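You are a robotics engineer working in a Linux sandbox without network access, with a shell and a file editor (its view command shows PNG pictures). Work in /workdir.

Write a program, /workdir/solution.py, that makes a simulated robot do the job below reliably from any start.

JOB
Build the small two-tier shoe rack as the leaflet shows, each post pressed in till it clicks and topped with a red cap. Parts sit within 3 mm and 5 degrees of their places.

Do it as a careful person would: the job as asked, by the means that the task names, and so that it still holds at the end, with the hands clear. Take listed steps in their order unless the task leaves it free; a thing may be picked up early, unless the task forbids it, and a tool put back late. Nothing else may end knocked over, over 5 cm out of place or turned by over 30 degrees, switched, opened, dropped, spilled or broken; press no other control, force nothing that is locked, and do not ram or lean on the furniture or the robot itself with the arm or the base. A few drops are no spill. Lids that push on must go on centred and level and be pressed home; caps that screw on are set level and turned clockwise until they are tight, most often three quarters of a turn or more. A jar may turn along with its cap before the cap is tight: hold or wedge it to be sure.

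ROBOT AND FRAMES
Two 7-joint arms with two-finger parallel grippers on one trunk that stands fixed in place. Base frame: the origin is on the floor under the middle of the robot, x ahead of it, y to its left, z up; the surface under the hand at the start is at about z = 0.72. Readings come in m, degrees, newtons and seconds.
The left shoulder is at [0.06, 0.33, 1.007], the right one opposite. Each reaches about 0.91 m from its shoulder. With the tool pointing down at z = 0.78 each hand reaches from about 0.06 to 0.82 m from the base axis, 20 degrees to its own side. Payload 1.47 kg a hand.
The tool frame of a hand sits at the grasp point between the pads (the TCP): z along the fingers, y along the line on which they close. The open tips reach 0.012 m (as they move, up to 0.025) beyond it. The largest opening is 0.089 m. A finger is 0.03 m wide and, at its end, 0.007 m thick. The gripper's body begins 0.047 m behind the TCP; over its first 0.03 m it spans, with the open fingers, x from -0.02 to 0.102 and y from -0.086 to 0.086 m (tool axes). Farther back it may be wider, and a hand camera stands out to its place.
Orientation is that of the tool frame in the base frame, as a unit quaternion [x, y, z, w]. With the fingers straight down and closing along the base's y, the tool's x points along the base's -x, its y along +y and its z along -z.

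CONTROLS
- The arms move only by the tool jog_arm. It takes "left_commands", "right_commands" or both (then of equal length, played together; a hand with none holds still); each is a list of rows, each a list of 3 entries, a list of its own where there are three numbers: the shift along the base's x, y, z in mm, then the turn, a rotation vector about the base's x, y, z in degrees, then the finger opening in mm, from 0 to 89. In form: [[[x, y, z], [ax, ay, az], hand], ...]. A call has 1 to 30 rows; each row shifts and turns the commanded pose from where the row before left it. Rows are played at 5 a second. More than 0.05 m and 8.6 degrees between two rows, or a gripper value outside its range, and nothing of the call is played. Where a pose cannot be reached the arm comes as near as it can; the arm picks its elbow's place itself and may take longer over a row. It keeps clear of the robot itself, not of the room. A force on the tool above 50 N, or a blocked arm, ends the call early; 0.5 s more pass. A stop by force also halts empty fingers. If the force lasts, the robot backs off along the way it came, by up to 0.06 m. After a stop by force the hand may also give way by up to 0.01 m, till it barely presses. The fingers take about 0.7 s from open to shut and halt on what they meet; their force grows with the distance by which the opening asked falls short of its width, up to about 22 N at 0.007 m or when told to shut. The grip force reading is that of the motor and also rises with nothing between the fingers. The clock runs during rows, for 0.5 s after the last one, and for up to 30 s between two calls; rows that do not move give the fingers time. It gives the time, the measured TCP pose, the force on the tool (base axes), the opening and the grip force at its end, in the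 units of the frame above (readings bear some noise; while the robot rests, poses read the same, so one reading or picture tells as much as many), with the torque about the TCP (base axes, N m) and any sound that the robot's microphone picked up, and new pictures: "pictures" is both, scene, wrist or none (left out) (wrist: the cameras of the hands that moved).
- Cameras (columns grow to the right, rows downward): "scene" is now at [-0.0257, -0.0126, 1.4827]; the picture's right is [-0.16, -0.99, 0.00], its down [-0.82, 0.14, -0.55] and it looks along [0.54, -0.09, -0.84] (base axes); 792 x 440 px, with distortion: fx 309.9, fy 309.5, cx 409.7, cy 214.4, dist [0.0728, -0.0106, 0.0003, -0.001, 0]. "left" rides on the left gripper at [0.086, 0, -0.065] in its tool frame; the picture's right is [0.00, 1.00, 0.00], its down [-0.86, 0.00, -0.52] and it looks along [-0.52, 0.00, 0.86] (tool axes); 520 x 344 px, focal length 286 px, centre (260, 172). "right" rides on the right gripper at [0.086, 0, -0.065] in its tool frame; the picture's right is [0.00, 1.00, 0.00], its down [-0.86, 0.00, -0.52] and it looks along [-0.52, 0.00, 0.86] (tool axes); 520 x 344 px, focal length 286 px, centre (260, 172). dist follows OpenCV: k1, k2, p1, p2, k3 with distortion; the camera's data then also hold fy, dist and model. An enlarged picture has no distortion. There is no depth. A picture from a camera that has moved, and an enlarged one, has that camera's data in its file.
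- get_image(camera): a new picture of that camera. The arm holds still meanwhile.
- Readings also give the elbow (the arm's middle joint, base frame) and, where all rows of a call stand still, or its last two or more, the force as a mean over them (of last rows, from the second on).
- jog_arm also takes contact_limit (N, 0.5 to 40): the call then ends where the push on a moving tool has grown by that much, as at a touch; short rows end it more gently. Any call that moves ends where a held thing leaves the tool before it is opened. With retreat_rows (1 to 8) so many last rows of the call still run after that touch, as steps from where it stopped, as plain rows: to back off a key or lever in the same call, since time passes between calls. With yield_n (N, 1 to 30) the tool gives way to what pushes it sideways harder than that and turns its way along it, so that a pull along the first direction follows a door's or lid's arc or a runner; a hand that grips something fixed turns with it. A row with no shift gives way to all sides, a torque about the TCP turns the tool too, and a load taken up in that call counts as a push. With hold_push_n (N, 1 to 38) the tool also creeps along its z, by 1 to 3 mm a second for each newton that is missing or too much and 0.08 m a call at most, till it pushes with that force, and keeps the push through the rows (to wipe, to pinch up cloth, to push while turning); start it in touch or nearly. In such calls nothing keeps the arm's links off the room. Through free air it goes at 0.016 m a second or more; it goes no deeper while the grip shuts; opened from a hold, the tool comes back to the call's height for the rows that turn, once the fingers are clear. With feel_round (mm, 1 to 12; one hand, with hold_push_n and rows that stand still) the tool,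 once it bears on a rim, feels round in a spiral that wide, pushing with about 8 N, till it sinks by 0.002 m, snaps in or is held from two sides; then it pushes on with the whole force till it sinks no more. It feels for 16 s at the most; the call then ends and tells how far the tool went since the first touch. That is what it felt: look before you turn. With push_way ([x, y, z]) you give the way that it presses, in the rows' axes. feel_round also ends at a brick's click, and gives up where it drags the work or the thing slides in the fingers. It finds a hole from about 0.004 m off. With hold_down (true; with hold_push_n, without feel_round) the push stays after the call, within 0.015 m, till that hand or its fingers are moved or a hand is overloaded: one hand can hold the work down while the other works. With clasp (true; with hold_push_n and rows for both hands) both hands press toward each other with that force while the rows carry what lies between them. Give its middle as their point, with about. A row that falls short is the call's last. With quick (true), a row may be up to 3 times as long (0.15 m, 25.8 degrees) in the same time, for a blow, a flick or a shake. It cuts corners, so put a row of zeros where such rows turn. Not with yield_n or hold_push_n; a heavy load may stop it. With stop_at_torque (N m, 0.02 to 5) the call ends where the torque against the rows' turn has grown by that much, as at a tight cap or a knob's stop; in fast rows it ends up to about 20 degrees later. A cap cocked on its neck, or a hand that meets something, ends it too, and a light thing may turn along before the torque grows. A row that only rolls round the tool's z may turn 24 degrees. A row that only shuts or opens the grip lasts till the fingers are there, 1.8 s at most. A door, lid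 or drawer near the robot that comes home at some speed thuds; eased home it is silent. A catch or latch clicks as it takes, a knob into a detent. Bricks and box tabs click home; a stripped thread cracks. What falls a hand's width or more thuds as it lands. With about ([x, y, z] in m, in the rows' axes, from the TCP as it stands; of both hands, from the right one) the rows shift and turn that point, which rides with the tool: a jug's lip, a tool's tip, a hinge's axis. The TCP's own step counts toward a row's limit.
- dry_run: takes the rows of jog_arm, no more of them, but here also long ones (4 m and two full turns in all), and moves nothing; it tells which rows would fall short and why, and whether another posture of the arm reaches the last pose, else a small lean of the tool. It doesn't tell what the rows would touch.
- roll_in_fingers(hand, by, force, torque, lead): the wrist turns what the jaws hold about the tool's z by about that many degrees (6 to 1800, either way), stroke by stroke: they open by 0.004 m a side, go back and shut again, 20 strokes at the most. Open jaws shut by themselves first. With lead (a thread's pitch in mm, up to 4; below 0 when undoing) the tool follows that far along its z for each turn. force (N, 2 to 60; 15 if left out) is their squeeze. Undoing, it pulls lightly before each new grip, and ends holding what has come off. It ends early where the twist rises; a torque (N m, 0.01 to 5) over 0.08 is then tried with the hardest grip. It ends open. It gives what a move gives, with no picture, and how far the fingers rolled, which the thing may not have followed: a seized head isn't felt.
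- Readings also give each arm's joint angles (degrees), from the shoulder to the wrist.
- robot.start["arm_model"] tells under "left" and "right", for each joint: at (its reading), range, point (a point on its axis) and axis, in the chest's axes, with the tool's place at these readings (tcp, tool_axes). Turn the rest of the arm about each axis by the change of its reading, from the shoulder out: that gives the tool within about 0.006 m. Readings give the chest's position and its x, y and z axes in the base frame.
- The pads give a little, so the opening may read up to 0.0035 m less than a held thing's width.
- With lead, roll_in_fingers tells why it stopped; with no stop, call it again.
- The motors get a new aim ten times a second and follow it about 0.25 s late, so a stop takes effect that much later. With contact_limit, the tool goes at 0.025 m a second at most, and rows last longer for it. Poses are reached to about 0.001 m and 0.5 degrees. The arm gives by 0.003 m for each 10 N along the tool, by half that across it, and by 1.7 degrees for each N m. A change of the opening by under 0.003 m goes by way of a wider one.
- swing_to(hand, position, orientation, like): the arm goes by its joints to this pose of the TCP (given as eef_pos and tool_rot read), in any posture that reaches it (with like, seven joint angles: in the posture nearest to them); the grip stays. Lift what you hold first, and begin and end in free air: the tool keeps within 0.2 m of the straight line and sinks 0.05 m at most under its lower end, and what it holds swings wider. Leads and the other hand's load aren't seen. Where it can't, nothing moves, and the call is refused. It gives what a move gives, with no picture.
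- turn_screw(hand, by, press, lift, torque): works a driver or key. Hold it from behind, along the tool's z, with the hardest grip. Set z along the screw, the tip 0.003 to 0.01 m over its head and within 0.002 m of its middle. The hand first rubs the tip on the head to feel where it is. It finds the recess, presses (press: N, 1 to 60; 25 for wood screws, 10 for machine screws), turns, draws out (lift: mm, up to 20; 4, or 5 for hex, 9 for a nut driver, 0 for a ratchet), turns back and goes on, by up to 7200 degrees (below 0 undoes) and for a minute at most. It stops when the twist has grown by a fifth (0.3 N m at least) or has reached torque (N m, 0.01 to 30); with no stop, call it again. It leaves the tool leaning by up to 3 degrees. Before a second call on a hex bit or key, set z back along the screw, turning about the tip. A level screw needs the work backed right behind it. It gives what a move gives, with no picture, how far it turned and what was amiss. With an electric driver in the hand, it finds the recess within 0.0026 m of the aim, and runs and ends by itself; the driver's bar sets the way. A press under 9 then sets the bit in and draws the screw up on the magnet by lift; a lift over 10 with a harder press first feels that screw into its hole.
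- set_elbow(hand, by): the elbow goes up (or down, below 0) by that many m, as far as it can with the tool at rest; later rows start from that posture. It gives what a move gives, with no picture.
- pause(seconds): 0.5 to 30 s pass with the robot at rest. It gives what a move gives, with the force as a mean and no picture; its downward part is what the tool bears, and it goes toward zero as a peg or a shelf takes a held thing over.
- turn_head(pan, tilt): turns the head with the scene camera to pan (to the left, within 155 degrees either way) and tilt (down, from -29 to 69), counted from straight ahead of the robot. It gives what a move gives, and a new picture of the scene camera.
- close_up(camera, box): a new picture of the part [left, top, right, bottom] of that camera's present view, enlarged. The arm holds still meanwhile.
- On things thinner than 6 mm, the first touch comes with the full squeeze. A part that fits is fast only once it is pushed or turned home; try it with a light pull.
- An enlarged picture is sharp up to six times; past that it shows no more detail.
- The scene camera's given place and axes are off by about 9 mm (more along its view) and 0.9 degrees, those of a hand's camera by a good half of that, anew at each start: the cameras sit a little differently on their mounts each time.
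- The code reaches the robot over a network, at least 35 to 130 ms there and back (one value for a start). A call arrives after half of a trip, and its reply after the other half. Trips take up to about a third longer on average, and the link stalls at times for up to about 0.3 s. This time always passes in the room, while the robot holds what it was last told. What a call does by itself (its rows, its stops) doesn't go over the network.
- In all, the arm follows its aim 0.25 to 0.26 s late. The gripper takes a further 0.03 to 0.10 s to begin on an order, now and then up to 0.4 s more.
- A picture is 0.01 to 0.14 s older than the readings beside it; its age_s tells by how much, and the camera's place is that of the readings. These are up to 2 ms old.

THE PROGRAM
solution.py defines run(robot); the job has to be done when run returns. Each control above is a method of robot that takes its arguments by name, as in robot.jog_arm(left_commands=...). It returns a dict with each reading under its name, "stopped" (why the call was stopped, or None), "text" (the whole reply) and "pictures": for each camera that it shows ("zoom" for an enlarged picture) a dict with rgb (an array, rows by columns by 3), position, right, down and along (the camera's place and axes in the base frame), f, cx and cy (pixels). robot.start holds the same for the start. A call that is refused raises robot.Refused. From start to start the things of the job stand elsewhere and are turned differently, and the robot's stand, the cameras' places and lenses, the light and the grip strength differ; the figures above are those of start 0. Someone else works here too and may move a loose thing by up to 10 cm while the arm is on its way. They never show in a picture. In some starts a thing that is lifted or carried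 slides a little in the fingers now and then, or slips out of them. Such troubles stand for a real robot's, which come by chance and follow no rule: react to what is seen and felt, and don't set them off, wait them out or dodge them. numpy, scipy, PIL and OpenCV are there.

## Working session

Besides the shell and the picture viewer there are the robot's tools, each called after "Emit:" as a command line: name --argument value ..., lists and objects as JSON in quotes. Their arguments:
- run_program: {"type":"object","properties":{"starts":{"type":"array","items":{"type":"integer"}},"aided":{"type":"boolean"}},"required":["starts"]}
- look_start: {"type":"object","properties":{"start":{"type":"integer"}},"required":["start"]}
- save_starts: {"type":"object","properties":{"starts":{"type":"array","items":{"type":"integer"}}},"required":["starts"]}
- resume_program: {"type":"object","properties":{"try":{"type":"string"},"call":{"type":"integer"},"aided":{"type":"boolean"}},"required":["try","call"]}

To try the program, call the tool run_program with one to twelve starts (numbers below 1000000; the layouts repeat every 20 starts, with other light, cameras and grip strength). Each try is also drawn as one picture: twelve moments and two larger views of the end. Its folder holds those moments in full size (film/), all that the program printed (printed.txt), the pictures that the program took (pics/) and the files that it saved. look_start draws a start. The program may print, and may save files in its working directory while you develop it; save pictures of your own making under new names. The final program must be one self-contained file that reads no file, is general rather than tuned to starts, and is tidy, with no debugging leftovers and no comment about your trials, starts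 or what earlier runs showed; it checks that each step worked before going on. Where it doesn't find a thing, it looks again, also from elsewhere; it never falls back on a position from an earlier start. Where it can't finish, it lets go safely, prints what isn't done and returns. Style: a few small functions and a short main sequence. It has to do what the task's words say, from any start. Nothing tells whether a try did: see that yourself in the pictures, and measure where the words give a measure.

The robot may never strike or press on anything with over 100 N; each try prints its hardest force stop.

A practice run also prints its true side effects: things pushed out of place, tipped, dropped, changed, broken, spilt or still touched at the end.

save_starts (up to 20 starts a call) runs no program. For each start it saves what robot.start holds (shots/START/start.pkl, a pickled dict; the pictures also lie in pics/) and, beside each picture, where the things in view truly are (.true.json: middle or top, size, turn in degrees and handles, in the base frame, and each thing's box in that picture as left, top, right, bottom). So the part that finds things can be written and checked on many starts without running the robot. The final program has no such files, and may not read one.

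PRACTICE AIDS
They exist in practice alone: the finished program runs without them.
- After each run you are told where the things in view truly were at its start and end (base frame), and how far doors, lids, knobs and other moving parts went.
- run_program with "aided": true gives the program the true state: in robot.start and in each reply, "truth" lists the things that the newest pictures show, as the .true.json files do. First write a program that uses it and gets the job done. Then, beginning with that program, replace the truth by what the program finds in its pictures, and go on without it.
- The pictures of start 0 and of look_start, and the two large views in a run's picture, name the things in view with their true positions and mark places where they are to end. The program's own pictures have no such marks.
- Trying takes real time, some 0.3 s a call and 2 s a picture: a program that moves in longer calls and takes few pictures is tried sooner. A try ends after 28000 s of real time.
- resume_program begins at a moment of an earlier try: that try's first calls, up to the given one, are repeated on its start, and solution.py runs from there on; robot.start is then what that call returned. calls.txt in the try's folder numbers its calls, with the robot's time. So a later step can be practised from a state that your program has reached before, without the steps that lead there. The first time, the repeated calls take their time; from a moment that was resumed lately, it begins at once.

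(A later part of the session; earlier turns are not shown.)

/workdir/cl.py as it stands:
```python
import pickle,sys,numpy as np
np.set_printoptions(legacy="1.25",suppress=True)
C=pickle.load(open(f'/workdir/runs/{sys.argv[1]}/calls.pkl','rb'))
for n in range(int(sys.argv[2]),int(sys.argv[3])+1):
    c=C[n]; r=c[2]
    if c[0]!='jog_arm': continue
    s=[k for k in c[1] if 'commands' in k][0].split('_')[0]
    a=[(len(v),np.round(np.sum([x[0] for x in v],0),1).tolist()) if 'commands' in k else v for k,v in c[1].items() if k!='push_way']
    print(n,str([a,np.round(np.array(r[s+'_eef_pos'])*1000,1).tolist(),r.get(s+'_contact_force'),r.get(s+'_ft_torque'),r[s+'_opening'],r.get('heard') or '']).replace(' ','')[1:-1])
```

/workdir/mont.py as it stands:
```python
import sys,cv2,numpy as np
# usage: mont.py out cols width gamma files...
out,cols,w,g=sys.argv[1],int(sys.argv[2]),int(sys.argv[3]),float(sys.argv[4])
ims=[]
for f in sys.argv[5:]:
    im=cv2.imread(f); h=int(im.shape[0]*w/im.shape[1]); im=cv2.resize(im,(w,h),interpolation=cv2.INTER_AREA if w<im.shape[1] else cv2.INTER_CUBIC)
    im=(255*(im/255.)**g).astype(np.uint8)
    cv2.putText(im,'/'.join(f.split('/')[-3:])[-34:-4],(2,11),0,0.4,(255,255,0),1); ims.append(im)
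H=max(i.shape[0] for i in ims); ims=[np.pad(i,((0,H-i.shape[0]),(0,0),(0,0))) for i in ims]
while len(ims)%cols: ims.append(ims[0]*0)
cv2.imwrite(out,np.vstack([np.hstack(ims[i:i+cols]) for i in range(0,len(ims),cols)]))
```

Emit:
run_program --starts '[60,61,62,63,64,65,66,67,68,69]' --aided true

```text
start 60: the program ran to its end; ended at 573 s after 282 calls; force stops 0; side effects: none; picture: runs/023_start60/film.png
truly, at the start (base frame, m): notched rail middle [0.382, -0.469, 0.742], turned 85.0 degrees; notched rail middle [0.514, -0.332, 0.742], turned 92.0 degrees; steel rod middle [0.44, 0.186, 0.747], turned 0.0 degrees; steel rod middle [0.44, 0.236, 0.747], turned 0.0 degrees; steel rod middle [0.44, 0.286, 0.747], turned 0.0 degrees; steel rod middle [0.44, 0.336, 0.747], turned 0.0 degrees; red end cap middle [0.275, -0.033, 0.742], turned -86.0 degrees; red end cap middle [0.304, 0.107, 0.742], turned -153.0 degrees; red end cap middle [0.314, -0.11, 0.742], turned -21.0 degrees; red end cap middle [0.298, -0.249, 0.742], turned -161.0 degrees; round post middle [0.34, -0.375, 0.813], turned -90.0 degrees; round post middle [0.41, -0.375, 0.813], turned -90.0 degrees; round post middle [0.48, -0.375, 0.813], turned -90.0 degrees; round post middle [0.55, -0.375, 0.813], turned -90.0 degrees; lower tier middle [0.47, -0.03, 0.752], turned -90.0 degrees; leaflet middle [0.735, -0.077, 0.853], turned -96.0 degrees
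truly, at the end (base frame, m): notched rail middle [0.382, -0.469, 0.742], turned 85.0 degrees; notched rail middle [0.514, -0.332, 0.742], turned 92.0 degrees; steel rod middle [0.44, 0.186, 0.747], turned 0.0 degrees; steel rod middle [0.44, 0.236, 0.747], turned 0.0 degrees; steel rod middle [0.44, 0.286, 0.747], turned 0.0 degrees; steel rod middle [0.44, 0.336, 0.747], turned 0.0 degrees; red end cap middle [0.275, -0.033, 0.742], turned -86.0 degrees; red end cap middle [0.304, 0.107, 0.742], turned -153.0 degrees; red end cap middle [0.314, -0.11, 0.742], turned -21.0 degrees; red end cap middle [0.298, -0.249, 0.742], turned -161.0 degrees; round post middle [0.365, 0.11, 0.838], turned 30.0 degrees; round post middle [0.575, -0.169, 0.838], turned -15.0 degrees; round post middle [0.627, 0.057, 0.732], turned 175.0 degrees; round post middle [0.575, 0.111, 0.838], turned -39.0 degrees
Trying again: a post is not in the fingers.
Trying again: a post is not in the fingers.
Trying again: a post lies where the fingers cannot take it.
Trying again: a post is not where it was.
Trying again: a post is not where it was.
Trying again: a post is not where it was.
Trying again: a post is not where it was.
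Trying again: a post is not where it was.
Trying again: a post is not where it was.
Trying again: a post is not where it was.
Stopped: a post is not where it was.
Not fitted: 1 post(s), 2 rail(s), 4 rod(s), 4 cap(s)

start 61: the program ran to its end; ended at 1783 s after 699 calls; force stops 0; side effects: none; picture: runs/023_start61/film.png
truly, at the start (base frame, m): notched rail middle [0.396, -0.093, 0.742], turned 81.0 degrees; notched rail middle [0.46, -0.155, 0.742], turned 90.0 degrees; steel rod middle [0.44, 0.336, 0.747], turned 0.0 degrees; steel rod middle [0.44, 0.386, 0.747], turned 0.0 degrees; steel rod middle [0.44, 0.436, 0.747], turned 0.0 degrees; steel rod middle [0.44, 0.486, 0.747], turned 0.0 degrees; red end cap middle [0.292, 0.244, 0.742], turned 38.0 degrees; red end cap middle [0.29, 0.303, 0.742], turned -3.0 degrees; red end cap middle [0.291, 0.101, 0.742], turned 103.0 degrees; red end cap middle [0.387, -0.278, 0.742], turned 56.0 degrees; round post middle [0.34, -0.225, 0.813], turned -90.0 degrees; round post middle [0.41, -0.225, 0.813], turned -90.0 degrees; round post middle [0.48, -0.225, 0.813], turned -90.0 degrees; round post middle [0.55, -0.225, 0.813], turned -90.0 degrees; lower tier middle [0.47, 0.12, 0.752], turned -90.0 degrees; shoe rack work board middle [0.44, 0.12, 0.734], turned -90.0 degrees
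truly, at the end (base frame, m): notched rail middle [0.469, -0.019, 0.894], turned 89.0 degrees; notched rail middle [0.471, 0.261, 0.894], turned -91.0 degrees; steel rod middle [0.427, 0.268, 0.911], turned -37.0 degrees; steel rod middle [0.536, 0.121, 0.897], turned -91.0 degrees; steel rod middle [0.492, 0.121, 0.897], turned -91.0 degrees; steel rod middle [0.448, 0.122, 0.897], turned -91.0 degrees; red end cap middle [0.292, 0.244, 0.742], turned 38.0 degrees; red end cap middle [0.29, 0.303, 0.742], turned -3.0 degrees; red end cap middle [0.291, 0.101, 0.742], turned 103.0 degrees; red end cap middle [0.387, -0.278, 0.742], turned 56.0 degrees; round post middle [0.367, 0.262, 0.838], turned -2.0 degrees; round post middle [0.577, 0.26, 0.838], turned -2.0 degrees; round post middle [0.364, -0.018, 0.838], turned -60.0 degrees; round post middle [0.574, -0.02, 0.838], turned -31.0 degrees
Trying again: a rail is not in the fingers.
Trying again: a rail has moved.
Trying again: a rod is not in the fingers.
Trying again: no rod was found.
Trying again: no rod was found.
Trying again: a rod is not where it was.
Trying again: a rod is not where it was.
Trying again: a rod is not where it was.
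Trying again: a rod is not where it was.
Trying again: no rod was found.
Trying again: no rod was found.
Stopped: no rod was found.
Not fitted: 2 rod(s), 4 cap(s)

start 62: the program ran to its end; ended at 1051 s after 469 calls; force stops 0; side effects: none; picture: runs/023_start62/film.png
truly, at the start (base frame, m): notched rail middle [0.478, -0.297, 0.742], turned 90.0 degrees; notched rail middle [0.51, -0.427, 0.742], turned -85.0 degrees; steel rod middle [0.44, 0.186, 0.747], turned 0.0 degrees; steel rod middle [0.44, 0.236, 0.747], turned 0.0 degrees; steel rod middle [0.44, 0.286, 0.747], turned 0.0 degrees; steel rod middle [0.44, 0.336, 0.747], turned 0.0 degrees; red end cap middle [0.305, -0.07, 0.742], turned -116.0 degrees; red end cap middle [0.314, 0.142, 0.742], turned 52.0 degrees; red end cap middle [0.287, -0.301, 0.742], turned 133.0 degrees; red end cap middle [0.498, -0.229, 0.742], turned -156.0 degrees; round post middle [0.34, -0.375, 0.813], turned -90.0 degrees; round post middle [0.41, -0.375, 0.813], turned -90.0 degrees; round post middle [0.48, -0.375, 0.813], turned -90.0 degrees; round post middle [0.55, -0.375, 0.813], turned -90.0 degrees; lower tier middle [0.47, -0.03, 0.752], turned -90.0 degrees; shoe rack work board middle [0.44, -0.03, 0.734], turned -90.0 degrees
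truly, at the end (base frame, m): notched rail middle [0.478, -0.3, 0.742], turned 88.0 degrees; notched rail middle [0.51, -0.427, 0.742], turned -85.0 degrees; steel rod middle [0.44, 0.186, 0.747], turned 0.0 degrees; steel rod middle [0.44, 0.236, 0.747], turned 0.0 degrees; steel rod middle [0.44, 0.286, 0.747], turned 0.0 degrees; steel rod middle [0.44, 0.336, 0.747], turned 0.0 degrees; red end cap middle [0.305, -0.07, 0.742], turned -116.0 degrees; red end cap middle [0.314, 0.142, 0.742], turned 52.0 degrees; red end cap middle [0.287, -0.301, 0.742], turned 133.0 degrees; red end cap middle [0.498, -0.229, 0.742], turned -156.0 degrees; round post middle [0.365, 0.11, 0.838], turned 89.0 degrees; round post middle [0.575, 0.11, 0.838], turned 45.0 degrees; round post middle [0.574, -0.17, 0.838], turned 4.0 degrees
Trying again: a post is not in the fingers.
Trying again: a post is not in the fingers.
Trying again: a post is not where it was.
Trying again: a post is not where it was.
Trying again: a post is not where it was.
Trying again: no post was found.
Trying again: no post was found.
Trying again: no post was found.
Trying again: a post is not where it was.
Trying again: a post is not where it was.
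Trying again: a post is not where it was.
Trying again: a post is not where it was.
Trying again: a post is not where it was.
Stopped: a post is not where it was.
Not fitted: 1 post(s), 2 rail(s), 4 rod(s), 4 cap(s)

start 63: the program ran to its end; ended at 1086 s after 640 calls; force stops 0; side effects: none; picture: runs/023_start63/film.png
truly, at the start (base frame, m): notched rail middle [0.401, -0.404, 0.742], turned 84.0 degrees; notched rail middle [0.46, -0.255, 0.742], turned 90.0 degrees; steel rod middle [0.44, 0.236, 0.747], turned 0.0 degrees; steel rod middle [0.44, 0.286, 0.747], turned 0.0 degrees; steel rod middle [0.44, 0.336, 0.747], turned 0.0 degrees; steel rod middle [0.44, 0.386, 0.747], turned 0.0 degrees; red end cap middle [0.315, 0.157, 0.742], turned 41.0 degrees; red end cap middle [0.279, -0.252, 0.742], turned -88.0 degrees; red end cap middle [0.3, -0.107, 0.742], turned 93.0 degrees; red end cap middle [0.291, -0.187, 0.742], turned 141.0 degrees; round post middle [0.34, -0.325, 0.813], turned -90.0 degrees; round post middle [0.41, -0.325, 0.813], turned -90.0 degrees; round post middle [0.48, -0.325, 0.813], turned -90.0 degrees; round post middle [0.55, -0.325, 0.813], turned -90.0 degrees; lower tier middle [0.47, 0.02, 0.752], turned -90.0 degrees; shoe rack work board middle [0.44, 0.02, 0.734], turned -90.0 degrees
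truly, at the end (base frame, m): notched rail middle [0.47, 0.16, 0.894], turned -90.0 degrees; notched rail middle [0.471, -0.119, 0.894], turned 90.0 degrees; steel rod middle [0.405, 0.02, 0.898], turned -90.0 degrees; steel rod middle [0.537, 0.02, 0.898], turned -90.0 degrees; steel rod middle [0.493, 0.021, 0.898], turned -90.0 degrees; steel rod middle [0.448, 0.021, 0.898], turned -90.0 degrees; red end cap middle [0.367, -0.12, 0.917], turned -139.0 degrees; red end cap middle [0.576, -0.119, 0.917], turned -103.0 degrees; red end cap middle [0.365, 0.16, 0.917], turned -103.0 degrees; red end cap middle [0.575, 0.161, 0.917], turned -163.0 degrees; round post middle [0.365, 0.16, 0.838], turned 0.0 degrees; round post middle [0.366, -0.12, 0.838], turned -104.0 degrees; round post middle [0.575, 0.161, 0.838], turned -45.0 degrees; round post middle [0.576, -0.119, 0.838], turned -105.0 degrees
Trying again: a rail is not in the fingers.
Trying again: a rod is not in the fingers.
Trying again: a rod is not in the fingers.
Trying again: a cap is not in the fingers.
Trying again: a cap is not in the fingers.
The shoe rack is built.

start 64: the program ran to its end; ended at 351 s after 233 calls; force stops 12, the hardest at 64 N; side effects: tier base is still touched; picture: runs/023_start64/film.png
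truly, at the start (base frame, m): notched rail middle [0.383, -0.34, 0.742], turned 84.0 degrees; notched rail middle [0.46, -0.205, 0.742], turned 90.0 degrees; steel rod middle [0.44, 0.286, 0.747], turned 0.0 degrees; steel rod middle [0.44, 0.336, 0.747], turned 0.0 degrees; steel rod middle [0.44, 0.386, 0.747], turned 0.0 degrees; steel rod middle [0.44, 0.436, 0.747], turned 0.0 degrees; red end cap middle [0.352, 0.249, 0.742], turned 85.0 degrees; red end cap middle [0.295, 0.095, 0.742], turned -112.0 degrees; red end cap middle [0.276, -0.06, 0.742], turned -162.0 degrees; red end cap middle [0.504, -0.139, 0.742], turned 111.0 degrees; round post middle [0.34, -0.275, 0.813], turned -90.0 degrees; round post middle [0.41, -0.275, 0.813], turned -90.0 degrees; round post middle [0.48, -0.275, 0.813], turned -90.0 degrees; round post middle [0.55, -0.275, 0.813], turned -90.0 degrees; leaflet middle [0.746, 0.116, 0.853], turned -87.0 degrees; lower tier middle [0.47, 0.07, 0.752], turned -90.0 degrees
truly, at the end (base frame, m): notched rail middle [0.42, -0.439, 0.731], turned 118.0 degrees; notched rail middle [0.439, -0.242, 0.742], turned 90.0 degrees; steel rod middle [0.44, 0.286, 0.747], turned 0.0 degrees; steel rod middle [0.44, 0.336, 0.747], turned 0.0 degrees; steel rod middle [0.44, 0.386, 0.747], turned 0.0 degrees; steel rod middle [0.44, 0.436, 0.747], turned 0.0 degrees; red end cap middle [0.352, 0.249, 0.742], turned 85.0 degrees; red end cap middle [0.25, 0.057, 0.731], turned 118.0 degrees; red end cap middle [0.276, -0.06, 0.742], turned -162.0 degrees; red end cap middle [0.504, -0.137, 0.742], turned 112.0 degrees; round post middle [0.262, -0.09, 0.847], turned 34.0 degrees; round post middle [0.131, -0.255, 0.847], turned 51.0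 degrees; round post middle [0.481, -0.264, 0.858], turned -132.0 degrees; round post middle [0.459, -0.203, 0.742], turned 104.0 degrees
Trying again: a post is not in the fingers.
Trying again: the rack is not to be seen.
Trying again: the hand did not get where it should.
Trying again: the arm was stopped on its way.
Trying again: the hand did not get where it should.
Trying again: the arm was stopped on its way.
Trying again: the arm was stopped on its way.
Trying again: the arm was stopped on its way.
Stopped: the arm was stopped on its way.
Not fitted: 2 post(s), 2 rail(s), 4 rod(s), 4 cap(s)

start 65: the program ran to its end; ended at 1451 s after 537 calls; force stops 0; side effects: none; picture: runs/023_start65/film.png
truly, at the start (base frame, m): notched rail middle [0.51, -0.19, 0.742], turned -90.0 degrees; notched rail middle [0.675, -0.255, 0.741], turned 79.0 degrees; steel rod middle [0.49, 0.236, 0.747], turned 0.0 degrees; steel rod middle [0.49, 0.286, 0.747], turned 0.0 degrees; steel rod middle [0.49, 0.336, 0.747], turned 0.0 degrees; steel rod middle [0.49, 0.386, 0.747], turned 0.0 degrees; red end cap middle [0.331, 0.118, 0.742], turned -175.0 degrees; red end cap middle [0.336, 0.194, 0.742], turned -105.0 degrees; red end cap middle [0.369, 0.02, 0.742], turned 73.0 degrees; red end cap middle [0.347, -0.112, 0.742], turned -38.0 degrees; round post middle [0.39, -0.325, 0.813], turned -90.0 degrees; round post middle [0.46, -0.325, 0.813], turned -90.0 degrees; round post middle [0.53, -0.325, 0.813], turned -90.0 degrees; round post middle [0.6, -0.325, 0.813], turned -90.0 degrees; lower tier middle [0.52, 0.02, 0.752], turned -90.0 degrees; shoe rack work board middle [0.49, 0.02, 0.734], turned -90.0 degrees
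truly, at the end (base frame, m): notched rail middle [0.52, 0.16, 0.894], turned -90.0 degrees; notched rail middle [0.519, -0.12, 0.894], turned 90.0 degrees; steel rod middle [0.498, 0.019, 0.898], turned -90.0 degrees; steel rod middle [0.586, 0.021, 0.897], turned -90.0 degrees; steel rod middle [0.542, 0.021, 0.898], turned -90.0 degrees; steel rod middle [0.53, 0.049, 0.752], turned -93.0 degrees; red end cap middle [0.331, 0.118, 0.742], turned -175.0 degrees; red end cap middle [0.336, 0.194, 0.742], turned -105.0 degrees; red end cap middle [0.369, 0.02, 0.742], turned 73.0 degrees; red end cap middle [0.347, -0.112, 0.742], turned -38.0 degrees; round post middle [0.626, 0.16, 0.838], turned -45.0 degrees; round post middle [0.416, 0.16, 0.838], turned -15.0 degrees; round post middle [0.415, -0.12, 0.838], turned -90.0 degrees; round post middle [0.625, -0.12, 0.838], turned -75.0 degrees
Trying again: a rail is not in the fingers.
Trying again: a rod is not in the fingers.
Trying again: a rod lies where the fingers cannot take it.
Trying again: no rod was found.
Trying again: a rod lies where the fingers cannot take it.
Trying again: a rod is not where it was.
Trying again: a rod lies where the fingers cannot take it.
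Trying again: a rod lies where the fingers cannot take it.
Trying again: a rod is not where it was.
Trying again: a rod is not where it was.
Stopped: a rod lies where the fingers cannot take it.
Not fitted: 1 rod(s), 4 cap(s)

start 66: the program ran to its end; ended at 914 s after 608 calls; force stops 0; side effects: none; picture: runs/023_start66/film.png
truly, at the start (base frame, m): notched rail middle [0.46, -0.24, 0.742], turned -90.0 degrees; notched rail middle [0.537, -0.47, 0.742], turned -96.0 degrees; steel rod middle [0.44, 0.186, 0.747], turned 0.0 degrees; steel rod middle [0.44, 0.236, 0.747], turned 0.0 degrees; steel rod middle [0.44, 0.286, 0.747], turned 0.0 degrees; steel rod middle [0.44, 0.336, 0.747], turned 0.0 degrees; red end cap middle [0.283, 0.061, 0.742], turned 178.0 degrees; red end cap middle [0.304, -0.283, 0.742], turned 41.0 degrees; red end cap middle [0.317, 0.144, 0.742], turned 143.0 degrees; red end cap middle [0.287, -0.185, 0.742], turned 57.0 degrees; round post middle [0.34, -0.375, 0.813], turned -90.0 degrees; round post middle [0.41, -0.375, 0.813], turned -90.0 degrees; round post middle [0.48, -0.375, 0.813], turned -90.0 degrees; round post middle [0.55, -0.375, 0.813], turned -90.0 degrees; lower tier middle [0.47, -0.03, 0.752], turned -90.0 degrees; shoe rack work board middle [0.44, -0.03, 0.734], turned -90.0 degrees
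truly, at the end (base frame, m): notched rail middle [0.467, -0.17, 0.894], turned 89.0 degrees; notched rail middle [0.47, 0.111, 0.894], turned -91.0 degrees; steel rod middle [0.403, -0.028, 0.897], turned -91.0 degrees; steel rod middle [0.535, -0.031, 0.898], turned -91.0 degrees; steel rod middle [0.49, -0.03, 0.898], turned -91.0 degrees; steel rod middle [0.447, -0.03, 0.898], turned -91.0 degrees; red end cap middle [0.575, 0.109, 0.917], turned -123.0 degrees; red end cap middle [0.366, 0.112, 0.917], turned 26.0 degrees; red end cap middle [0.363, -0.169, 0.917], turned 111.0 degrees; red end cap middle [0.572, -0.171, 0.917], turned -111.0 degrees; round post middle [0.365, 0.111, 0.838], turned 11.0 degrees; round post middle [0.362, -0.169, 0.838], turned 82.0 degrees; round post middle [0.575, 0.109, 0.838], turned -135.0 degrees; round post middle [0.572, -0.171, 0.838], turned -46.0 degrees
Trying again: a post is not in the fingers.
Trying again: a post is not where it was.
Trying again: a post is not where it was.
Trying again: a post is not in the fingers.
Trying again: a rail is not in the fingers.
Trying again: a cap has moved.
The shoe rack is built.

start 67: the program ran to its end; ended at 1300 s after 577 calls; force stops 0; side effects: none; picture: runs/023_start67/film.png
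truly, at the start (base frame, m): notched rail middle [0.41, -0.14, 0.742], turned -90.0 degrees; notched rail middle [0.469, -0.227, 0.742], turned 89.0 degrees; steel rod middle [0.39, 0.286, 0.747], turned 0.0 degrees; steel rod middle [0.39, 0.336, 0.747], turned 0.0 degrees; steel rod middle [0.39, 0.386, 0.747], turned 0.0 degrees; steel rod middle [0.39, 0.436, 0.747], turned 0.0 degrees; red end cap middle [0.232, -0.147, 0.742], turned 178.0 degrees; red end cap middle [0.241, 0.211, 0.742], turned -179.0 degrees; red end cap middle [0.29, -0.228, 0.742], turned 38.0 degrees; red end cap middle [0.266, 0.032, 0.742], turned -69.0 degrees; round post middle [0.29, -0.275, 0.813], turned -90.0 degrees; round post middle [0.36, -0.275, 0.813], turned -90.0 degrees; round post middle [0.43, -0.275, 0.813], turned -90.0 degrees; round post middle [0.5, -0.275, 0.813], turned -90.0 degrees; lower tier middle [0.42, 0.07, 0.752], turned -90.0 degrees; shoe rack work board middle [0.39, 0.07, 0.734], turned -90.0 degrees
truly, at the end (base frame, m): notched rail middle [0.42, 0.198, 0.894], turned -89.0 degrees; notched rail middle [0.423, -0.081, 0.894], turned 91.0 degrees; steel rod middle [0.443, 0.059, 0.898], turned -89.0 degrees; steel rod middle [0.41, 0.231, 0.737], turned -3.0 degrees; steel rod middle [0.487, 0.06, 0.897], turned -89.0 degrees; steel rod middle [0.399, 0.059, 0.898], turned -89.0 degrees; red end cap middle [0.232, -0.147, 0.742], turned 178.0 degrees; red end cap middle [0.241, 0.211, 0.742], turned -179.0 degrees; red end cap middle [0.29, -0.228, 0.742], turned 38.0 degrees; red end cap middle [0.266, 0.032, 0.742], turned -69.0 degrees; round post middle [0.315, 0.198, 0.838], turned -105.0 degrees; round post middle [0.525, 0.2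, 0.838], turned -44.0 degrees; round post middle [0.318, -0.082, 0.838], turned -45.0 degrees; round post middle [0.528, -0.08, 0.838], turned -105.0 degrees; yellow duster middle [0.535, -0.498, 0.74], its own corners [[0.58, -0.402, 0.73], [0.55, -0.488, 0.72], [0.507, -0.59, 0.729], [0.526, -0.608, 0.747]], 19% lying open
Trying again: a rail is not in the fingers.
Trying again: a rod is not in the fingers.
Trying again: a rod is not in the fingers.
Trying again: a rod is not in the fingers.
Trying again: a rod is not where it was.
Trying again: a rod is not in the fingers.
Trying again: a rod is not in the fingers.
Trying again: a rod is not where it was.
Trying again: a rod is not in the fingers.
Trying again: a rod is not where it was.
Trying again: a rod is not in the fingers.
Trying again: a rod is not in the fingers.
Stopped: a rod is not in the fingers.
Not fitted: 1 rod(s), 4 cap(s)

start 68: the program ran to its end; ended at 1567 s after 842 calls; force stops 0; side effects: none; picture: runs/023_start68/film.png
truly, at the start (base frame, m): notched rail middle [0.41, -0.14, 0.742], turned -90.0 degrees; notched rail middle [0.41, -0.205, 0.742], turned 90.0 degrees; steel rod middle [0.39, 0.286, 0.747], turned 0.0 degrees; steel rod middle [0.39, 0.336, 0.747], turned 0.0 degrees; steel rod middle [0.39, 0.386, 0.747], turned 0.0 degrees; steel rod middle [0.39, 0.436, 0.747], turned 0.0 degrees; red end cap middle [0.227, 0.155, 0.742], turned -1.0 degrees; red end cap middle [0.252, 0.061, 0.742], turned 152.0 degrees; red end cap middle [0.251, 0.006, 0.742], turned -5.0 degrees; red end cap middle [0.298, -0.319, 0.742], turned 162.0 degrees; round post middle [0.29, -0.275, 0.813], turned -90.0 degrees; round post middle [0.36, -0.275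, 0.813], turned -90.0 degrees; round post middle [0.43, -0.275, 0.813], turned -90.0 degrees; round post middle [0.5, -0.275, 0.813], turned -90.0 degrees; leaflet middle [0.683, 0.02, 0.853], turned -86.0 degrees; lower tier middle [0.42, 0.07, 0.752], turned -90.0 degrees
truly, at the end (base frame, m): notched rail middle [0.42, 0.217, 0.894], turned -90.0 degrees; notched rail middle [0.419, -0.064, 0.894], turned 90.0 degrees; steel rod middle [0.353, 0.078, 0.905], turned -90.0 degrees; steel rod middle [0.485, 0.078, 0.905], turned -90.0 degrees; steel rod middle [0.441, 0.078, 0.905], turned -90.0 degrees; steel rod middle [0.398, 0.078, 0.905], turned -90.0 degrees; red end cap middle [0.577, -0.037, 0.731], turned 42.0 degrees; red end cap middle [0.525, 0.217, 0.917], turned -148.0 degrees; red end cap middle [0.315, 0.217, 0.917], turned 84.0 degrees; red end cap middle [0.524, -0.063, 0.917], turned 72.0 degrees; round post middle [0.314, -0.063, 0.838], turned 159.0 degrees; round post middle [0.525, 0.217, 0.838], turned -90.0 degrees; round post middle [0.524, -0.063, 0.838], turned 101.0 degrees; round post middle [0.315, 0.217, 0.838], turned -165.0 degrees; yellow duster middle [0.535, -0.498, 0.74], its own corners [[0.58, -0.402, 0.73], [0.55, -0.488, 0.72], [0.507, -0.59, 0.729], [0.526, -0.608, 0.747]], 19% lying open
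Trying again: a post is not in the fingers.
Trying again: a post is not in the fingers.
Trying again: the rack is not to be seen.
Trying again: a rail is not in the fingers.
Trying again: a rail is not in the fingers.
Trying again: a rod does not sit in its place.
Trying again: a cap is not in the fingers.
Trying again: a cap lies where the fingers cannot take it.
Trying again: a cap lies where the fingers cannot take it.
Trying again: a cap lies where the fingers cannot take it.
Trying again: a cap lies where the fingers cannot take it.
Trying again: a cap lies where the fingers cannot take it.
Trying again: a cap lies where the fingers cannot take it.
Trying again: a cap lies where the fingers cannot take it.
Trying again: a cap lies where the fingers cannot take it.
Stopped: a cap lies where the fingers cannot take it.
Not fitted: 1 cap(s)

start 69: the program ran to its end; ended at 1954 s after 1110 calls; force stops 0; side effects: none; picture: runs/023_start69/film.png
truly, at the start (base frame, m): notched rail middle [0.736, -0.228, 0.742], turned 92.0 degrees; notched rail middle [0.733, -0.28, 0.742], turned 87.0 degrees; steel rod middle [0.59, 0.236, 0.747], turned 0.0 degrees; steel rod middle [0.59, 0.286, 0.747], turned 0.0 degrees; steel rod middle [0.59, 0.336, 0.747], turned 0.0 degrees; steel rod middle [0.59, 0.386, 0.747], turned 0.0 degrees; red end cap middle [0.445, -0.153, 0.742], turned -52.0 degrees; red end cap middle [0.459, -0.066, 0.742], turned 162.0 degrees; red end cap middle [0.453, 0.099, 0.742], turned 89.0 degrees; red end cap middle [0.436, 0.197, 0.742], turned 155.0 degrees; round post middle [0.49, -0.325, 0.813], turned -90.0 degrees; round post middle [0.56, -0.325, 0.813], turned -90.0 degrees; round post middle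 [0.63, -0.325, 0.813], turned -90.0 degrees; round post middle [0.7, -0.325, 0.813], turned -90.0 degrees; lower tier middle [0.62, 0.02, 0.752], turned -90.0 degrees; shoe rack work board middle [0.59, 0.02, 0.734], turned -90.0 degrees
truly, at the end (base frame, m): notched rail middle [0.62, 0.158, 0.894], turned -90.0 degrees; notched rail middle [0.621, -0.122, 0.894], turned 90.0 degrees; steel rod middle [0.643, 0.274, 0.745], turned -18.0 degrees; steel rod middle [0.687, 0.019, 0.897], turned -90.0 degrees; steel rod middle [0.643, 0.017, 0.898], turned -90.0 degrees; steel rod middle [0.627, 0.132, 0.911], turned -27.0 degrees; red end cap middle [0.445, -0.153, 0.742], turned -52.0 degrees; red end cap middle [0.459, -0.066, 0.742], turned 162.0 degrees; red end cap middle [0.453, 0.099, 0.742], turned 89.0 degrees; red end cap middle [0.436, 0.197, 0.742], turned 155.0 degrees; round post middle [0.725, 0.159, 0.838], turned -47.0 degrees; round post middle [0.515, 0.158, 0.838], turned -44.0 degrees; round post middle [0.516, -0.122, 0.838], turned -60.0 degrees; round post middle [0.726, -0.121, 0.838], turned -75.0 degrees
Trying again: a rail is not in the fingers.
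Trying again: a rail is not in the fingers.
Trying again: the rail is the wrong way round.
Trying again: a rail is not in the fingers.
Trying again: a rod is not in the fingers.
Trying again: a rod would not go in.
Trying again: a rod is not in the fingers.
Trying again: a rod would not go in.
Trying again: a rod would not go in.
Trying again: a rod would not go in.
Trying again: a rod would not go in.
Trying again: a rod would not go in.
Stopped: a rod would not go in.
Not fitted: 2 rod(s), 4 cap(s)
```

```bash
cd /workdir; ./lg.sh 023_start64 40 175 60
```

```text
== runs/023_start64
 43 92 PICK post 0 left 1.35 [341,-276,814] el90 yaw135 tilt-0 look 0.98 err[0.8,-0.6,0.5]
 55 112 picked last 0.89 0.0148
 56 116 short left [1.8,-2.3,-3.2] 0.6 J[-5,16,27,99,-8,67,39]
 59 116 held 0.89 0.84 slid [-1.1,0.8,0.2] -0.2 err[0.4,-0.4,-0.9] yaw195 tilt0
 73 133 set True [1.2,0.3,-0.1] F[-3.2,1.2,9.7] conf 0.95 err[0.7,-0.5,-0.7] rack [0.2,0.4]
 79 146 PICK post 1 right 0.99 [411,-275,813] el90 yaw195 tilt-0 look 0.97 err[0.5,-0.2,0.1]
 90 159 picked last 0.94 0.0148
 94 162 held 1.00 0.92 slid [-0.6,-0.1,-1.6] -0.2 err[-0.6,-0.4,0.3] t1 yaw285 tilt1
105 179 short right [-1.5,0.0,-3.9] 0.1 J[42,32,27,76,-14,75,-36]
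108 180 set True [-0.4,0.5,1.2] F[-0.4,-0.2,7.9] conf 0.96 err[0.2,-0.8,-0.3] rack [-0.2,-0.3]
112 190 PICK post 2 right 0.60 [550,-275,814] el90 yaw180 tilt-0 look 0.90 err[0.4,0.0,0.7]
123 204 picked last 0.96 0.0144
125 207 DROP post 3 0.3 [87.8,-269.9,240.2]
125 207 SETBACK a post is not in the fingers
127 210 review po0.25 po0.23
128 210 survey scene +post[543,-124] missing [0,0,0,0]
128 210 true [69.8,-192.0,32.7]y-175t87
133 224 PICK post 2 right 0.61 [481,-276,814] el90 yaw255 tilt-0 look 0.97 err[0.8,-0.7,0.7]
144 241 picked last 0.97 0.015
148 244 held 0.74 0.82 slid [2.3,0.2,-3.0] 1.1 err[2.2,-0.5,7.2] yaw165 tilt0
154 255 touch 913.7 8
160 266 short right [-2.3,-1.2,-7.1] 0.8 J[28,22,-1,89,1,71,41]
163 268 SETBACK the rack is not to be seen
163 268 held 0.01 0.00 slid [0.0,-0.0,0.0] 0.0 err[-9.2,5.4,6.7] t10 yaw150 tilt-1
165 276 short right [14.5,0.1,23.2] 3.0 J[14,-5,-6,130,-2,53,-67]
166 277 ! jog_arm stops so far: 1,the hardest at 50 N | stopped in row 1 (right hand): the force on the tool passed its limit at 50 N (the readings ar
166 277 short right [10.8,-1.0,13.9] 1.8 J[13,-5,-6,130,-2,53,-66]
167 277 ! jog_arm stops so far: 1,the hardest at 50 N
167 277 short right [10.4,-0.4,13.0] 2.1 J[13,-5,-6,130,-2,53,-67]
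168 278 ! jog_arm stops so far: 1,the hardest at 50 N
168 278 short right [9.0,0.6,13.5] 2.2 J[14,-5,-6,130,-2,52,-66]
168 278 SETBACK the hand did not get where it should
169 279 ! jog_arm stops so far: 1,the hardest at 50 N
169 279 short right [-3.0,1.0,-10.3] 0.4 J[14,-9,-6,128,-1,61,-67]
170 280 ! jog_arm stops so far: 2,the hardest at 52 N | stopped in row 3 (right hand): the force on the tool passed its limit at 52 N (the readings ar
170 280 short right [11.2,2.3,25.6] 2.5 J[13,-6,-6,130,-1,54,-67]
171 281 ! jog_arm stops so far: 2,the hardest at 52 N
171 281 short right [9.1,0.4,10.2] 1.5 J[13,-5,-6,130,-1,53,-67]
172 282 ! jog_arm stops so far: 2,the hardest at 52 N
172 282 short right [8.2,1.1,11.0] 1.9 J[13,-5,-6,130,-1,53,-67]
173 283 ! jog_arm stops so far: 3,the hardest at 52 N | stopped in row 1 (right hand): the force on the tool passed its limit at 52 N (the readings ar
173 283 short right [9.4,1.1,13.1] 1.6 J[13,-5,-6,130,-1,53,-67]
173 283 SETBACK the hand did not get where it should
174 284 ! jog_arm stops so far: 3,the hardest at 52 N
175 285 ! jog_arm stops so far: 3,the hardest at 52 N
```

```bash
cd /workdir && python3 cl.py 023_start64 150 166 | cut -c1-130; ls runs/023_start64/v | awk -F_ '$1>=126 && $1<=165' | tr '\n' ' '; python3 mont.py m.jpg 3 560 0.75 runs/023_start64/v/{128,146,147,148,162,163}_zoom.jpg
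```

```text
150 [(3,[0.1,-0.6,-43.4])],[574.8,-70.4,928.7],[1.5,-1.2,1.8],[0.03,-0.15,-0.01],0.015,''
151 [(1,[0.2,-0.1,-1.2])],[575.4,-70.2,927.7],[1.4,0.1,3.1],[-0.03,-0.18,0.02],0.015,''
152 [(1,[-0.2,-0.3,-0.5])],[575.1,-71.0,927.3],[0.4,0.5,-0.8],[0.07,-0.09,-0.02],0.015,''
153 [(13,[0.0,0.0,-12.0]),7],[575.7,-70.7,916.2],[-0.8,-0.4,-0.6],[0.02,-0.02,0.02],0.015,''
154 [(6,[0.0,0.0,-10.0]),8],[575.7,-70.3,913.7],[0.6,-0.1,0.4],[0.04,-0.03,-0.02],0.015,'snap'
155 [(6,[0.0,0.0,0.0]),9],[575.7,-70.2,913.7],[-1.7,-2.3,9.1],[-0.06,0.12,0.0],0.015,''
156 [(6,[-0.7,-0.9,0.0]),9],[575.6,-70.4,913.6],[-1.5,0.4,10.4],[-0.07,0.14,-0.05],0.015,''
157 [(6,[0.0,0.0,0.0]),9],[575.6,-70.4,913.6],[-1.0,0.3,7.1],[-0.04,0.11,-0.06],0.015,''
158 [(6,[-0.4,0.1,0.0]),9],[575.2,-70.5,913.6],[0.8,0.6,7.9],[-0.03,0.02,-0.08],0.015,''
159 [(6,[0.0,0.0,0.0]),9],[575.2,-70.5,913.6],[1.9,1.3,8.1],[-0.02,0.01,-0.01],0.015,''
160 [(8,[-0.1,-0.1,56.5])],[572.8,-71.8,963.0],[0.1,0.2,-3.3],[-0.26,-0.06,0.07],0.015,''
161 [(2,[2.3,50.1,7.1])],[575.6,-22.5,970.0],[0.6,-2.1,-0.9],[-0.18,0.01,0.09],0.015,''
164 [(14,[-95.0,-253.3,0.1])],[480.8,-273.6,970.5],[0.1,1.9,-3.1],[-0.3,-0.59,-0.31],0.015,''
165 [(4,[-0.2,-2.2,-63.4])],[495.1,-275.7,930.3],[20.7,0.5,23.0],[-0.14,-0.43,0.16],0.0148,''
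166 [(1,[-10.2,-0.1,-16.2])],[495.7,-276.8,928.0],[3.5,0.0,-0.4],[-0.04,0.14,-0.03],0.0148,''
127_zoom.jpg 128_zoom.jpg 129_zoom.jpg 131_zoom.jpg 133_zoom.jpg 140_zoom.jpg 146_zoom.jpg 147_zoom.jpg 148_zoom.jpg 162_zoom.jpg 163_zoom.jpg 
```

View /workdir/m.jpg

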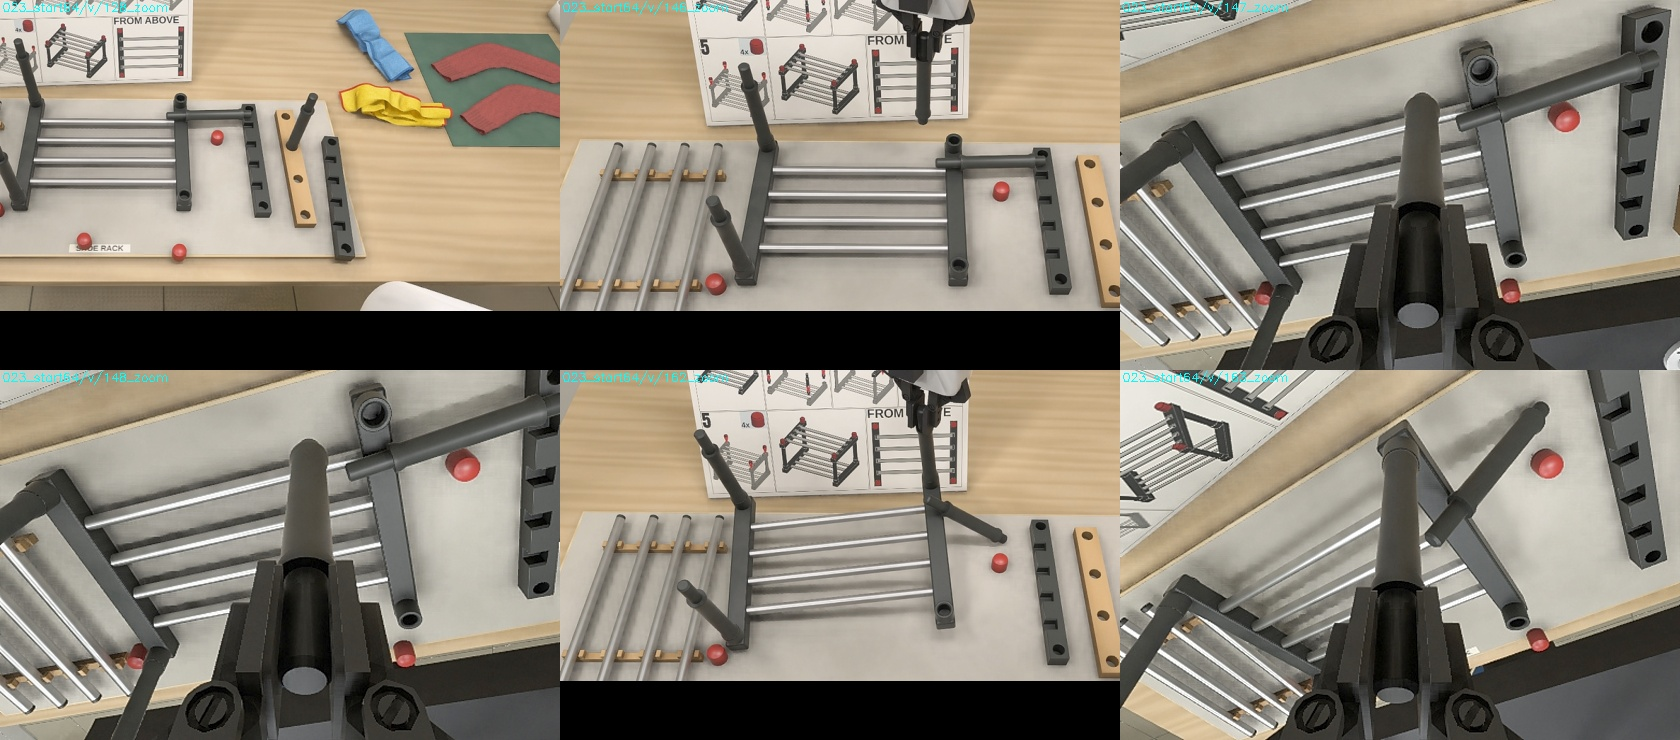

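```bash
cd /workdir && grep -h "DROP\|  true" runs/023_start6{0,1,2,3,5,6,7,8,9}/log.txt | cut -c1-110 | tr -s ' ' | paste -sd' ' | sed 's/ \([0-9]* [0-9]* DROP\)/\n\1/g' | cut -c1-130; ./lg.sh 023_start68 0 0 400 | grep -n "rail\|rack is\|follow" | head -24
```

```text
54 102 DROP post 3 1.0 [105.8, 91.9, 239.0]  57 107 true [156.9, 86.4, 1.1]y175t90 
74 141 DROP post 2 0.6 [80.9, -346.1, 199.6]  79 146 true [157.0, 86.4, 1.1]y175t90
205 332 DROP rail 3 0.15 [-24.9, -224.0, 238.0] 208 339 true [-19.0, -224.2, 34.6]y133t1
433 669 DROP rod 3 0.5 [-44.3, 136.8, 240.5] 448 696 true [-43.6, 147.3, 181.2]y-37t11 
88 148 DROP post 3 0.5 [-116.2, -126.2, 238.8]  91 151 true [-286.5, 75.9, -673.2]y-5t90
157 270 DROP post 3 0.75 [98.1, -165.5, 239.3] 160 273 true [-286.3, 76.4, -673.2]y-5t90 [157.7, -184.6, 5.8]y162t96
192 288 DROP rail 3 0.3 [-8.7, -159.4, 239.5] 195 291 true [-2.1, -182.9, 28.0]y131t13
377 549 DROP rod 2 1.0 [-30.1, 251.9, 243.5] 380 552 true [-31.6, 225.9, 16.0]y-7t169
398 601 DROP rod 3 0.3 [-39.9, 170.4, 243.9] 401 604 true [-14.7, 195.9, 12.0]y-10t168
506 850 DROP cap 3 0.5 [-137.6, 7.8, 240.6]
527 892 DROP cap 2 1.0 [-142.8, -6.2, 244.4]
193 306 DROP rail 2 0.6 [-31.2, -208.7, 167.0] 197 310 true [154.4, -274.8, 9.8]y79t5
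344 527 DROP rod 3 1.0 [-20.6, -1.1, 239.1] 347 532 true [9.9, 28.9, 21.5]y-93t57
150 222 DROP post 3 0.5 [-79.7, -235.5, 237.8] 154 226 true [-52.4, -207.0, 32.2]y-51t90
189 300 DROP post 3 0.5 [-41.8, -265.5, 241.4] 192 303 true [-72.4, -233.8, 25.2]y-43t77
250 394 DROP rail 3 0.5 [-5.2, -53.9, 237.6] 253 398 true [-1.2, -62.3, 32.0]y-90t0
230 356 DROP rail 3 0.3 [39.6, -266.4, 239.3]
288 438 DROP rod 3 0.3 [-8.2, 203.7, 238.0] 291 441 true [-15.2, 169.9, 6.8]y-5t147
336 523 DROP rod 3 0.3 [-19.1, 281.1, 240.1] 339 526 true [-14.6, 169.9, 6.7]y-5t147 [-18.6, 282.9, 23.7]y-22t11 
91 172 DROP post 3 0.75 [-110.5, -34.3, 240.0]  94 178 true [-117.8, 27.6, 12.1]y3t90
111 213 DROP post 3 0.15 [0.9, -310.0, 237.7] 114 217 true [-117.8, 27.6, 12.1]y3t90 [11.2, -253.4, 31.1]y6t92
293 521 DROP rail 3 1.0 [-1.8, -139.0, 236.4] 296 525 true [-15.4, -203.5, 11.3]y-94t180
683 1105 DROP cap 3 1.0 [103.8, -142.5, 240.7] 686 1110 true [157.1, -114.5, 0.1]y42t0
192 304 DROP rail 3 0.3 [85.3, -281.6, 240.1]
443 702 DROP rod 3 0.75 [-23.7, 112.8, 238.3] 446 706 true [-24.8, 139.2, 180.5]y-56t11
550 944 DROP rod 3 0.3 [-27.7, 167.0, 242.2] 553 947 true [26.1, 257.8, 14.9]y-25t122 [-0.9, 118.8, 179.9]y-27t34
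13:166 310 follow 0.63 err[0.2,0.2,0.1]
15:181 329 SETBACK the rack is not to be seen
24:293 521 DROP rail 3 1.0 [-1.8,-139.0,236.4]
25:293 521 SETBACK a rail is not in the fingers
27:296 525 survey scene +rail[405,-131]-4 missing [0,0,0,0]
31:313 557 SETBACK a rail is not in the fingers
33:317 564 survey scene +rail[405,-131]-4 missing [0,0,0,0]
```

```bash
cd /workdir && ./lg.sh 023_start69 170 400 60 | grep -v "short\|survey scene [-+]cap"; python3 - <<'E'
import pickle,collections
for run in ('023_start63','023_start66','021_start52'):
    C=pickle.load(open(f'/workdir/runs/{run}/calls.pkl','rb'))
    print(collections.Counter((c[3]['load'][0] if c[3]['load'] else None,str(c[2].get('heard'))) for c in C[1:] if c[2].get('heard')))
E
```

```text
== runs/023_start69
173 269 set True [0.6,0.3,-0.0] F[-3.2,0.0,9.0] conf 0.97 err[-0.4,0.1,-0.8] rack [-0.1,-0.5]
175 274 review ra0.08 ra0.03
181 282 PICK rail 0 right 1.83 [733,-279,739] az-2.8 el-1 yaw177 tilt-0 via [580,-190,744] az0.1 el-0 look 0.87 err[0.3,1.3,-3.0] y87
190 301 picked last 0.92 0.0261
191 303 ! jog_arm heard: thud
192 304 DROP rail 3 0.3 [85.3,-281.6,240.1]
192 304 SETBACK a rail is not in the fingers
195 310 review ra0.08 ra0.03
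196 310 survey scene +rail[732,-275]-3 missing [0,0,0,0]
201 319 PICK rail 0 right 2.48 [736,-227,739] az1.9 el-0 yaw182 tilt-0 via [598,-190,744] az0.1 el-0 look 0.84 err[-0.3,1.2,-3.3] y92
212 340 picked last 0.90 0.026
216 350 touch 756.6 3
223 364 PICK rail 0 right 3.63 [598,-190,741] az0.1 el-0 yaw0 tilt24 look 0.96 err[-0.4,-0.2,-0.6] y90
234 380 picked last 0.96 0.0264
238 386 held 0.95 0.96 slid [0.4,-0.3,1.9] -0.1 err[1.1,-0.3,-1.4] y-90 yaw180 tilt24
244 394 touch 948.4 5
246 397 pressed on 15.9 {'slide': array([0.00112,0.00088,0. ])}
247 399 pressed on 17.1 {}
254 406 set True [1.5,0.1,-1.3] F[-1.6,0.2,6.1] conf 0.97 err[-0.5,0.1,-0.7] y-90 rack [-0.6,-0.3]
258 414 PICK rail 1 right 1.70 [732,-275,741] az-2.5 el-0 yaw177 tilt-0 look 0.83 err[-0.5,-0.1,-0.8] y87
269 431 ! jog_arm stopped in row 7 (right hand): the held thing left the tool; the commanded pose is now the measured one
269 431 SETBACK a rail is not in the fingers
272 437 review ra0.04
273 437 survey scene +rail[734,-275]-3 missing [0,0,0,0]
278 448 PICK rail 1 right 2.23 [735,-275,741] az177.7 el0 yaw178 tilt-0 look 0.83 err[0.6,0.1,-0.7] y87
289 465 picked last 0.69 0.0259
293 471 SETBACK the rail is the wrong way round
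293 471 held 0.94 0.60 slid [-0.8,0.0,0.0] -0.0 err[0.6,-0.0,-1.7] y-90 t1 yaw360 tilt1
299 488 touch 757.8 3
304 496 review ra0.04
310 507 PICK rail 1 right 1.94 [736,-275,738] az-2.7 el-3 yaw177 tilt-0 look 0.70 err[1.0,-0.9,-3.5] y88
321 525 picked last 0.81 0.0259
322 527 ! jog_arm heard: thud | stopped in row 5 (right hand): the held thing left the tool; the commanded pose is now the measured one
322 527 SETBACK a rail is not in the fingers
325 532 review ra0.02
326 532 survey scene +rail[691,-212]-1 missing [0,0,0,0]
331 540 PICK rail 1 right 1.17 [690,-212,741] az-1.1 el0 yaw179 tilt-0 look 0.90 err[-0.5,0.2,-0.8] y89
342 557 picked last 0.88 0.0261
346 559 held 0.97 0.88 slid [1.1,-0.1,0.5] -0.2 err[1.0,0.5,-1.3] y89 yaw180 tilt-0
360 579 set True [0.5,0.3,-0.5] F[-1.3,-3.6,7.1] conf 0.94 err[-0.2,0.3,-0.6] y90 rack [-1.4,-0.2]
362 584 review ro0.11 ro0.11 ro0.21 ro0.25
368 592 PICK rod 0 left 1.17 [590,286,746] az0.0 el-0 yaw180 tilt-0 look 0.83 err[-0.2,0.3,-0.7] y0
379 609 picked last 1.00 0.0123
382 612 held 0.90 slid [0.1,0.1,0.4] 0.2 err[0.3,-0.5,-1.2] y-90 yaw90 tilt1 roll-15
396 630 set True [0.3,0.1,-0.5] F[0.0,0.5,5.6] conf 0.65 err[0.4,0.0,-1.3] y-90 rack [-0.7,-0.3]
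400 638 PICK rod 1 left 1.21 [590,337,747] az-0.0 el-0 yaw180 tilt-0 look 0.85 err[-0.4,0.7,-0.4] y0
Counter({('post', 'snap'): 4, ('rod', 'thud'): 2, ('cap', 'thud'): 2, ('rail', 'thud'): 1})
Counter({('post', 'snap'): 4, ('post', 'thud'): 1, ('rail', 'thud'): 1})
Counter({('post', 'snap'): 4, ('rail', 'thud'): 1, ('rod', 'thud'): 1})
```

```bash
cd /workdir && python3 - <<'E'
import glob,re,collections
cnt=collections.Counter()
for f in sorted(glob.glob('runs/0[12]*/log.txt')):
    if f[5:8]<'015' or f[5:8]=='022': continue
    kind=None
    for l in open(f):
        if 'PICK' in l: kind=l.split()[3]; first=True; pk=l
        if ' held ' in l and 'slid [' in l and 'err[' in l and first:
            first=False; cnt[kind]+=1
            s=eval(re.search(r'slid (\[[^]]*\])',l).group(1)); sw=float(re.search(r'slid \[[^]]*\] (\S+)',l).group(1)); e=eval(re.search(r'err(\[[^]]*\])',l).group(1))
            if max(map(abs,s))>3 or max(map(abs,e))>2.6 or (abs(sw)>2 and kind!='cap'): print(f[5:-8].replace('start',''),kind,re.sub(r'\s+',' ',re.sub(r' J\[.*','',l.replace(', ',','))))
print(cnt)
E
```

```text
016_12 rod 301 430 held 0.98 slid [-0.1,0.2,4.7] 0.4 err[0.0,0.4,-0.3] y-90 yaw90 tilt0 roll-15 
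016_13 post  58 123 held 0.94 0.95 slid [-1.1,-0.2,-0.0] -0.1 err[-0.4,-0.3,-3.5] t1 yaw165 tilt24 
016_13 rail 271 417 held 0.76 0.93 slid [0.5,0.3,2.8] 2.4 err[1.0,0.3,-4.2] y90 yaw1 tilt0 
016_14 cap 478 661 held 1.00 0.94 slid [-0.6,0.1,-4.3] -0.2 err[0.5,0.3,0.0] yaw180 tilt-12 
016_15 post 125 202 held 0.90 0.87 slid [-3.5,0.1,1.0] 1.2 err[-2.0,0.1,-0.1] yaw165 tilt-0 
018_20 rail 221 313 held 0.99 0.86 slid [-1.0,0.5,-6.0] -0.7 err[2.0,-0.3,-1.3] y90 t1 yaw180 tilt-0 
018_25 cap 428 613 held 0.67 1.00 slid [0.3,-0.4,-3.5] -0.0 err[0.5,0.1,1.0] yaw180 tilt-0 
021_43 post 199 315 held 0.65 0.86 slid [-13.4,0.4,-12.4] 0.1 err[0.1,0.1,17.7] t179 yaw75 tilt-46 
021_48 post 229 396 held 0.97 0.89 slid [0.6,-1.0,-0.7] -0.1 err[0.5,1.2,19.2] t180 yaw255 tilt-54 
021_48 post 329 600 held 0.75 0.88 slid [1.6,-0.1,1.0] 0.1 err[0.3,0.9,17.5] t180 yaw90 tilt-54 
021_48 post 424 791 held 0.79 0.84 slid [-11.9,-0.5,-9.1] -0.2 err[-0.1,0.7,16.2] t180 yaw104 tilt-55 
021_48 post 522 989 held 0.91 0.88 slid [-11.8,-0.8,-13.1] 0.2 err[-0.6,0.2,18.1] t179 yaw253 tilt-45 
021_48 post 644 1238 held 0.97 0.84 slid [-12.0,-0.1,-11.8] -0.2 err[0.3,0.4,18.3] t180 yaw101 tilt-46 
021_48 post 743 1443 held 0.62 0.73 slid [-6.8,-0.5,-9.9] -0.0 err[-0.0,0.3,13.3] t179 yaw100 tilt-37 
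023_60 post  99 174 held 0.97 0.94 slid [-0.1,0.4,-3.1] 0.2 err[0.5,0.2,-0.4] yaw330 tilt-1 
023_61 rail 247 410 held 0.76 0.82 slid [0.3,0.4,-6.5] -1.4 err[-7.3,0.4,-1.4] y-91 t2 yaw179 tilt6 
023_64 post 148 244 held 0.74 0.82 slid [2.3,0.2,-3.0] 1.1 err[2.2,-0.5,7.2] yaw165 tilt0 
023_66 post  88 142 held 0.86 0.96 slid [0.8,0.2,0.4] 0.1 err[-0.0,1.1,3.4] yaw270 tilt0 
023_68 post 167 310 held 0.75 0.96 slid [-1.4,0.1,8.2] -4.3 err[0.2,0.6,-0.9] t4 yaw270 tilt-47 
Counter({'post': 140, 'rod': 113, 'cap': 91, 'rail': 58})
```

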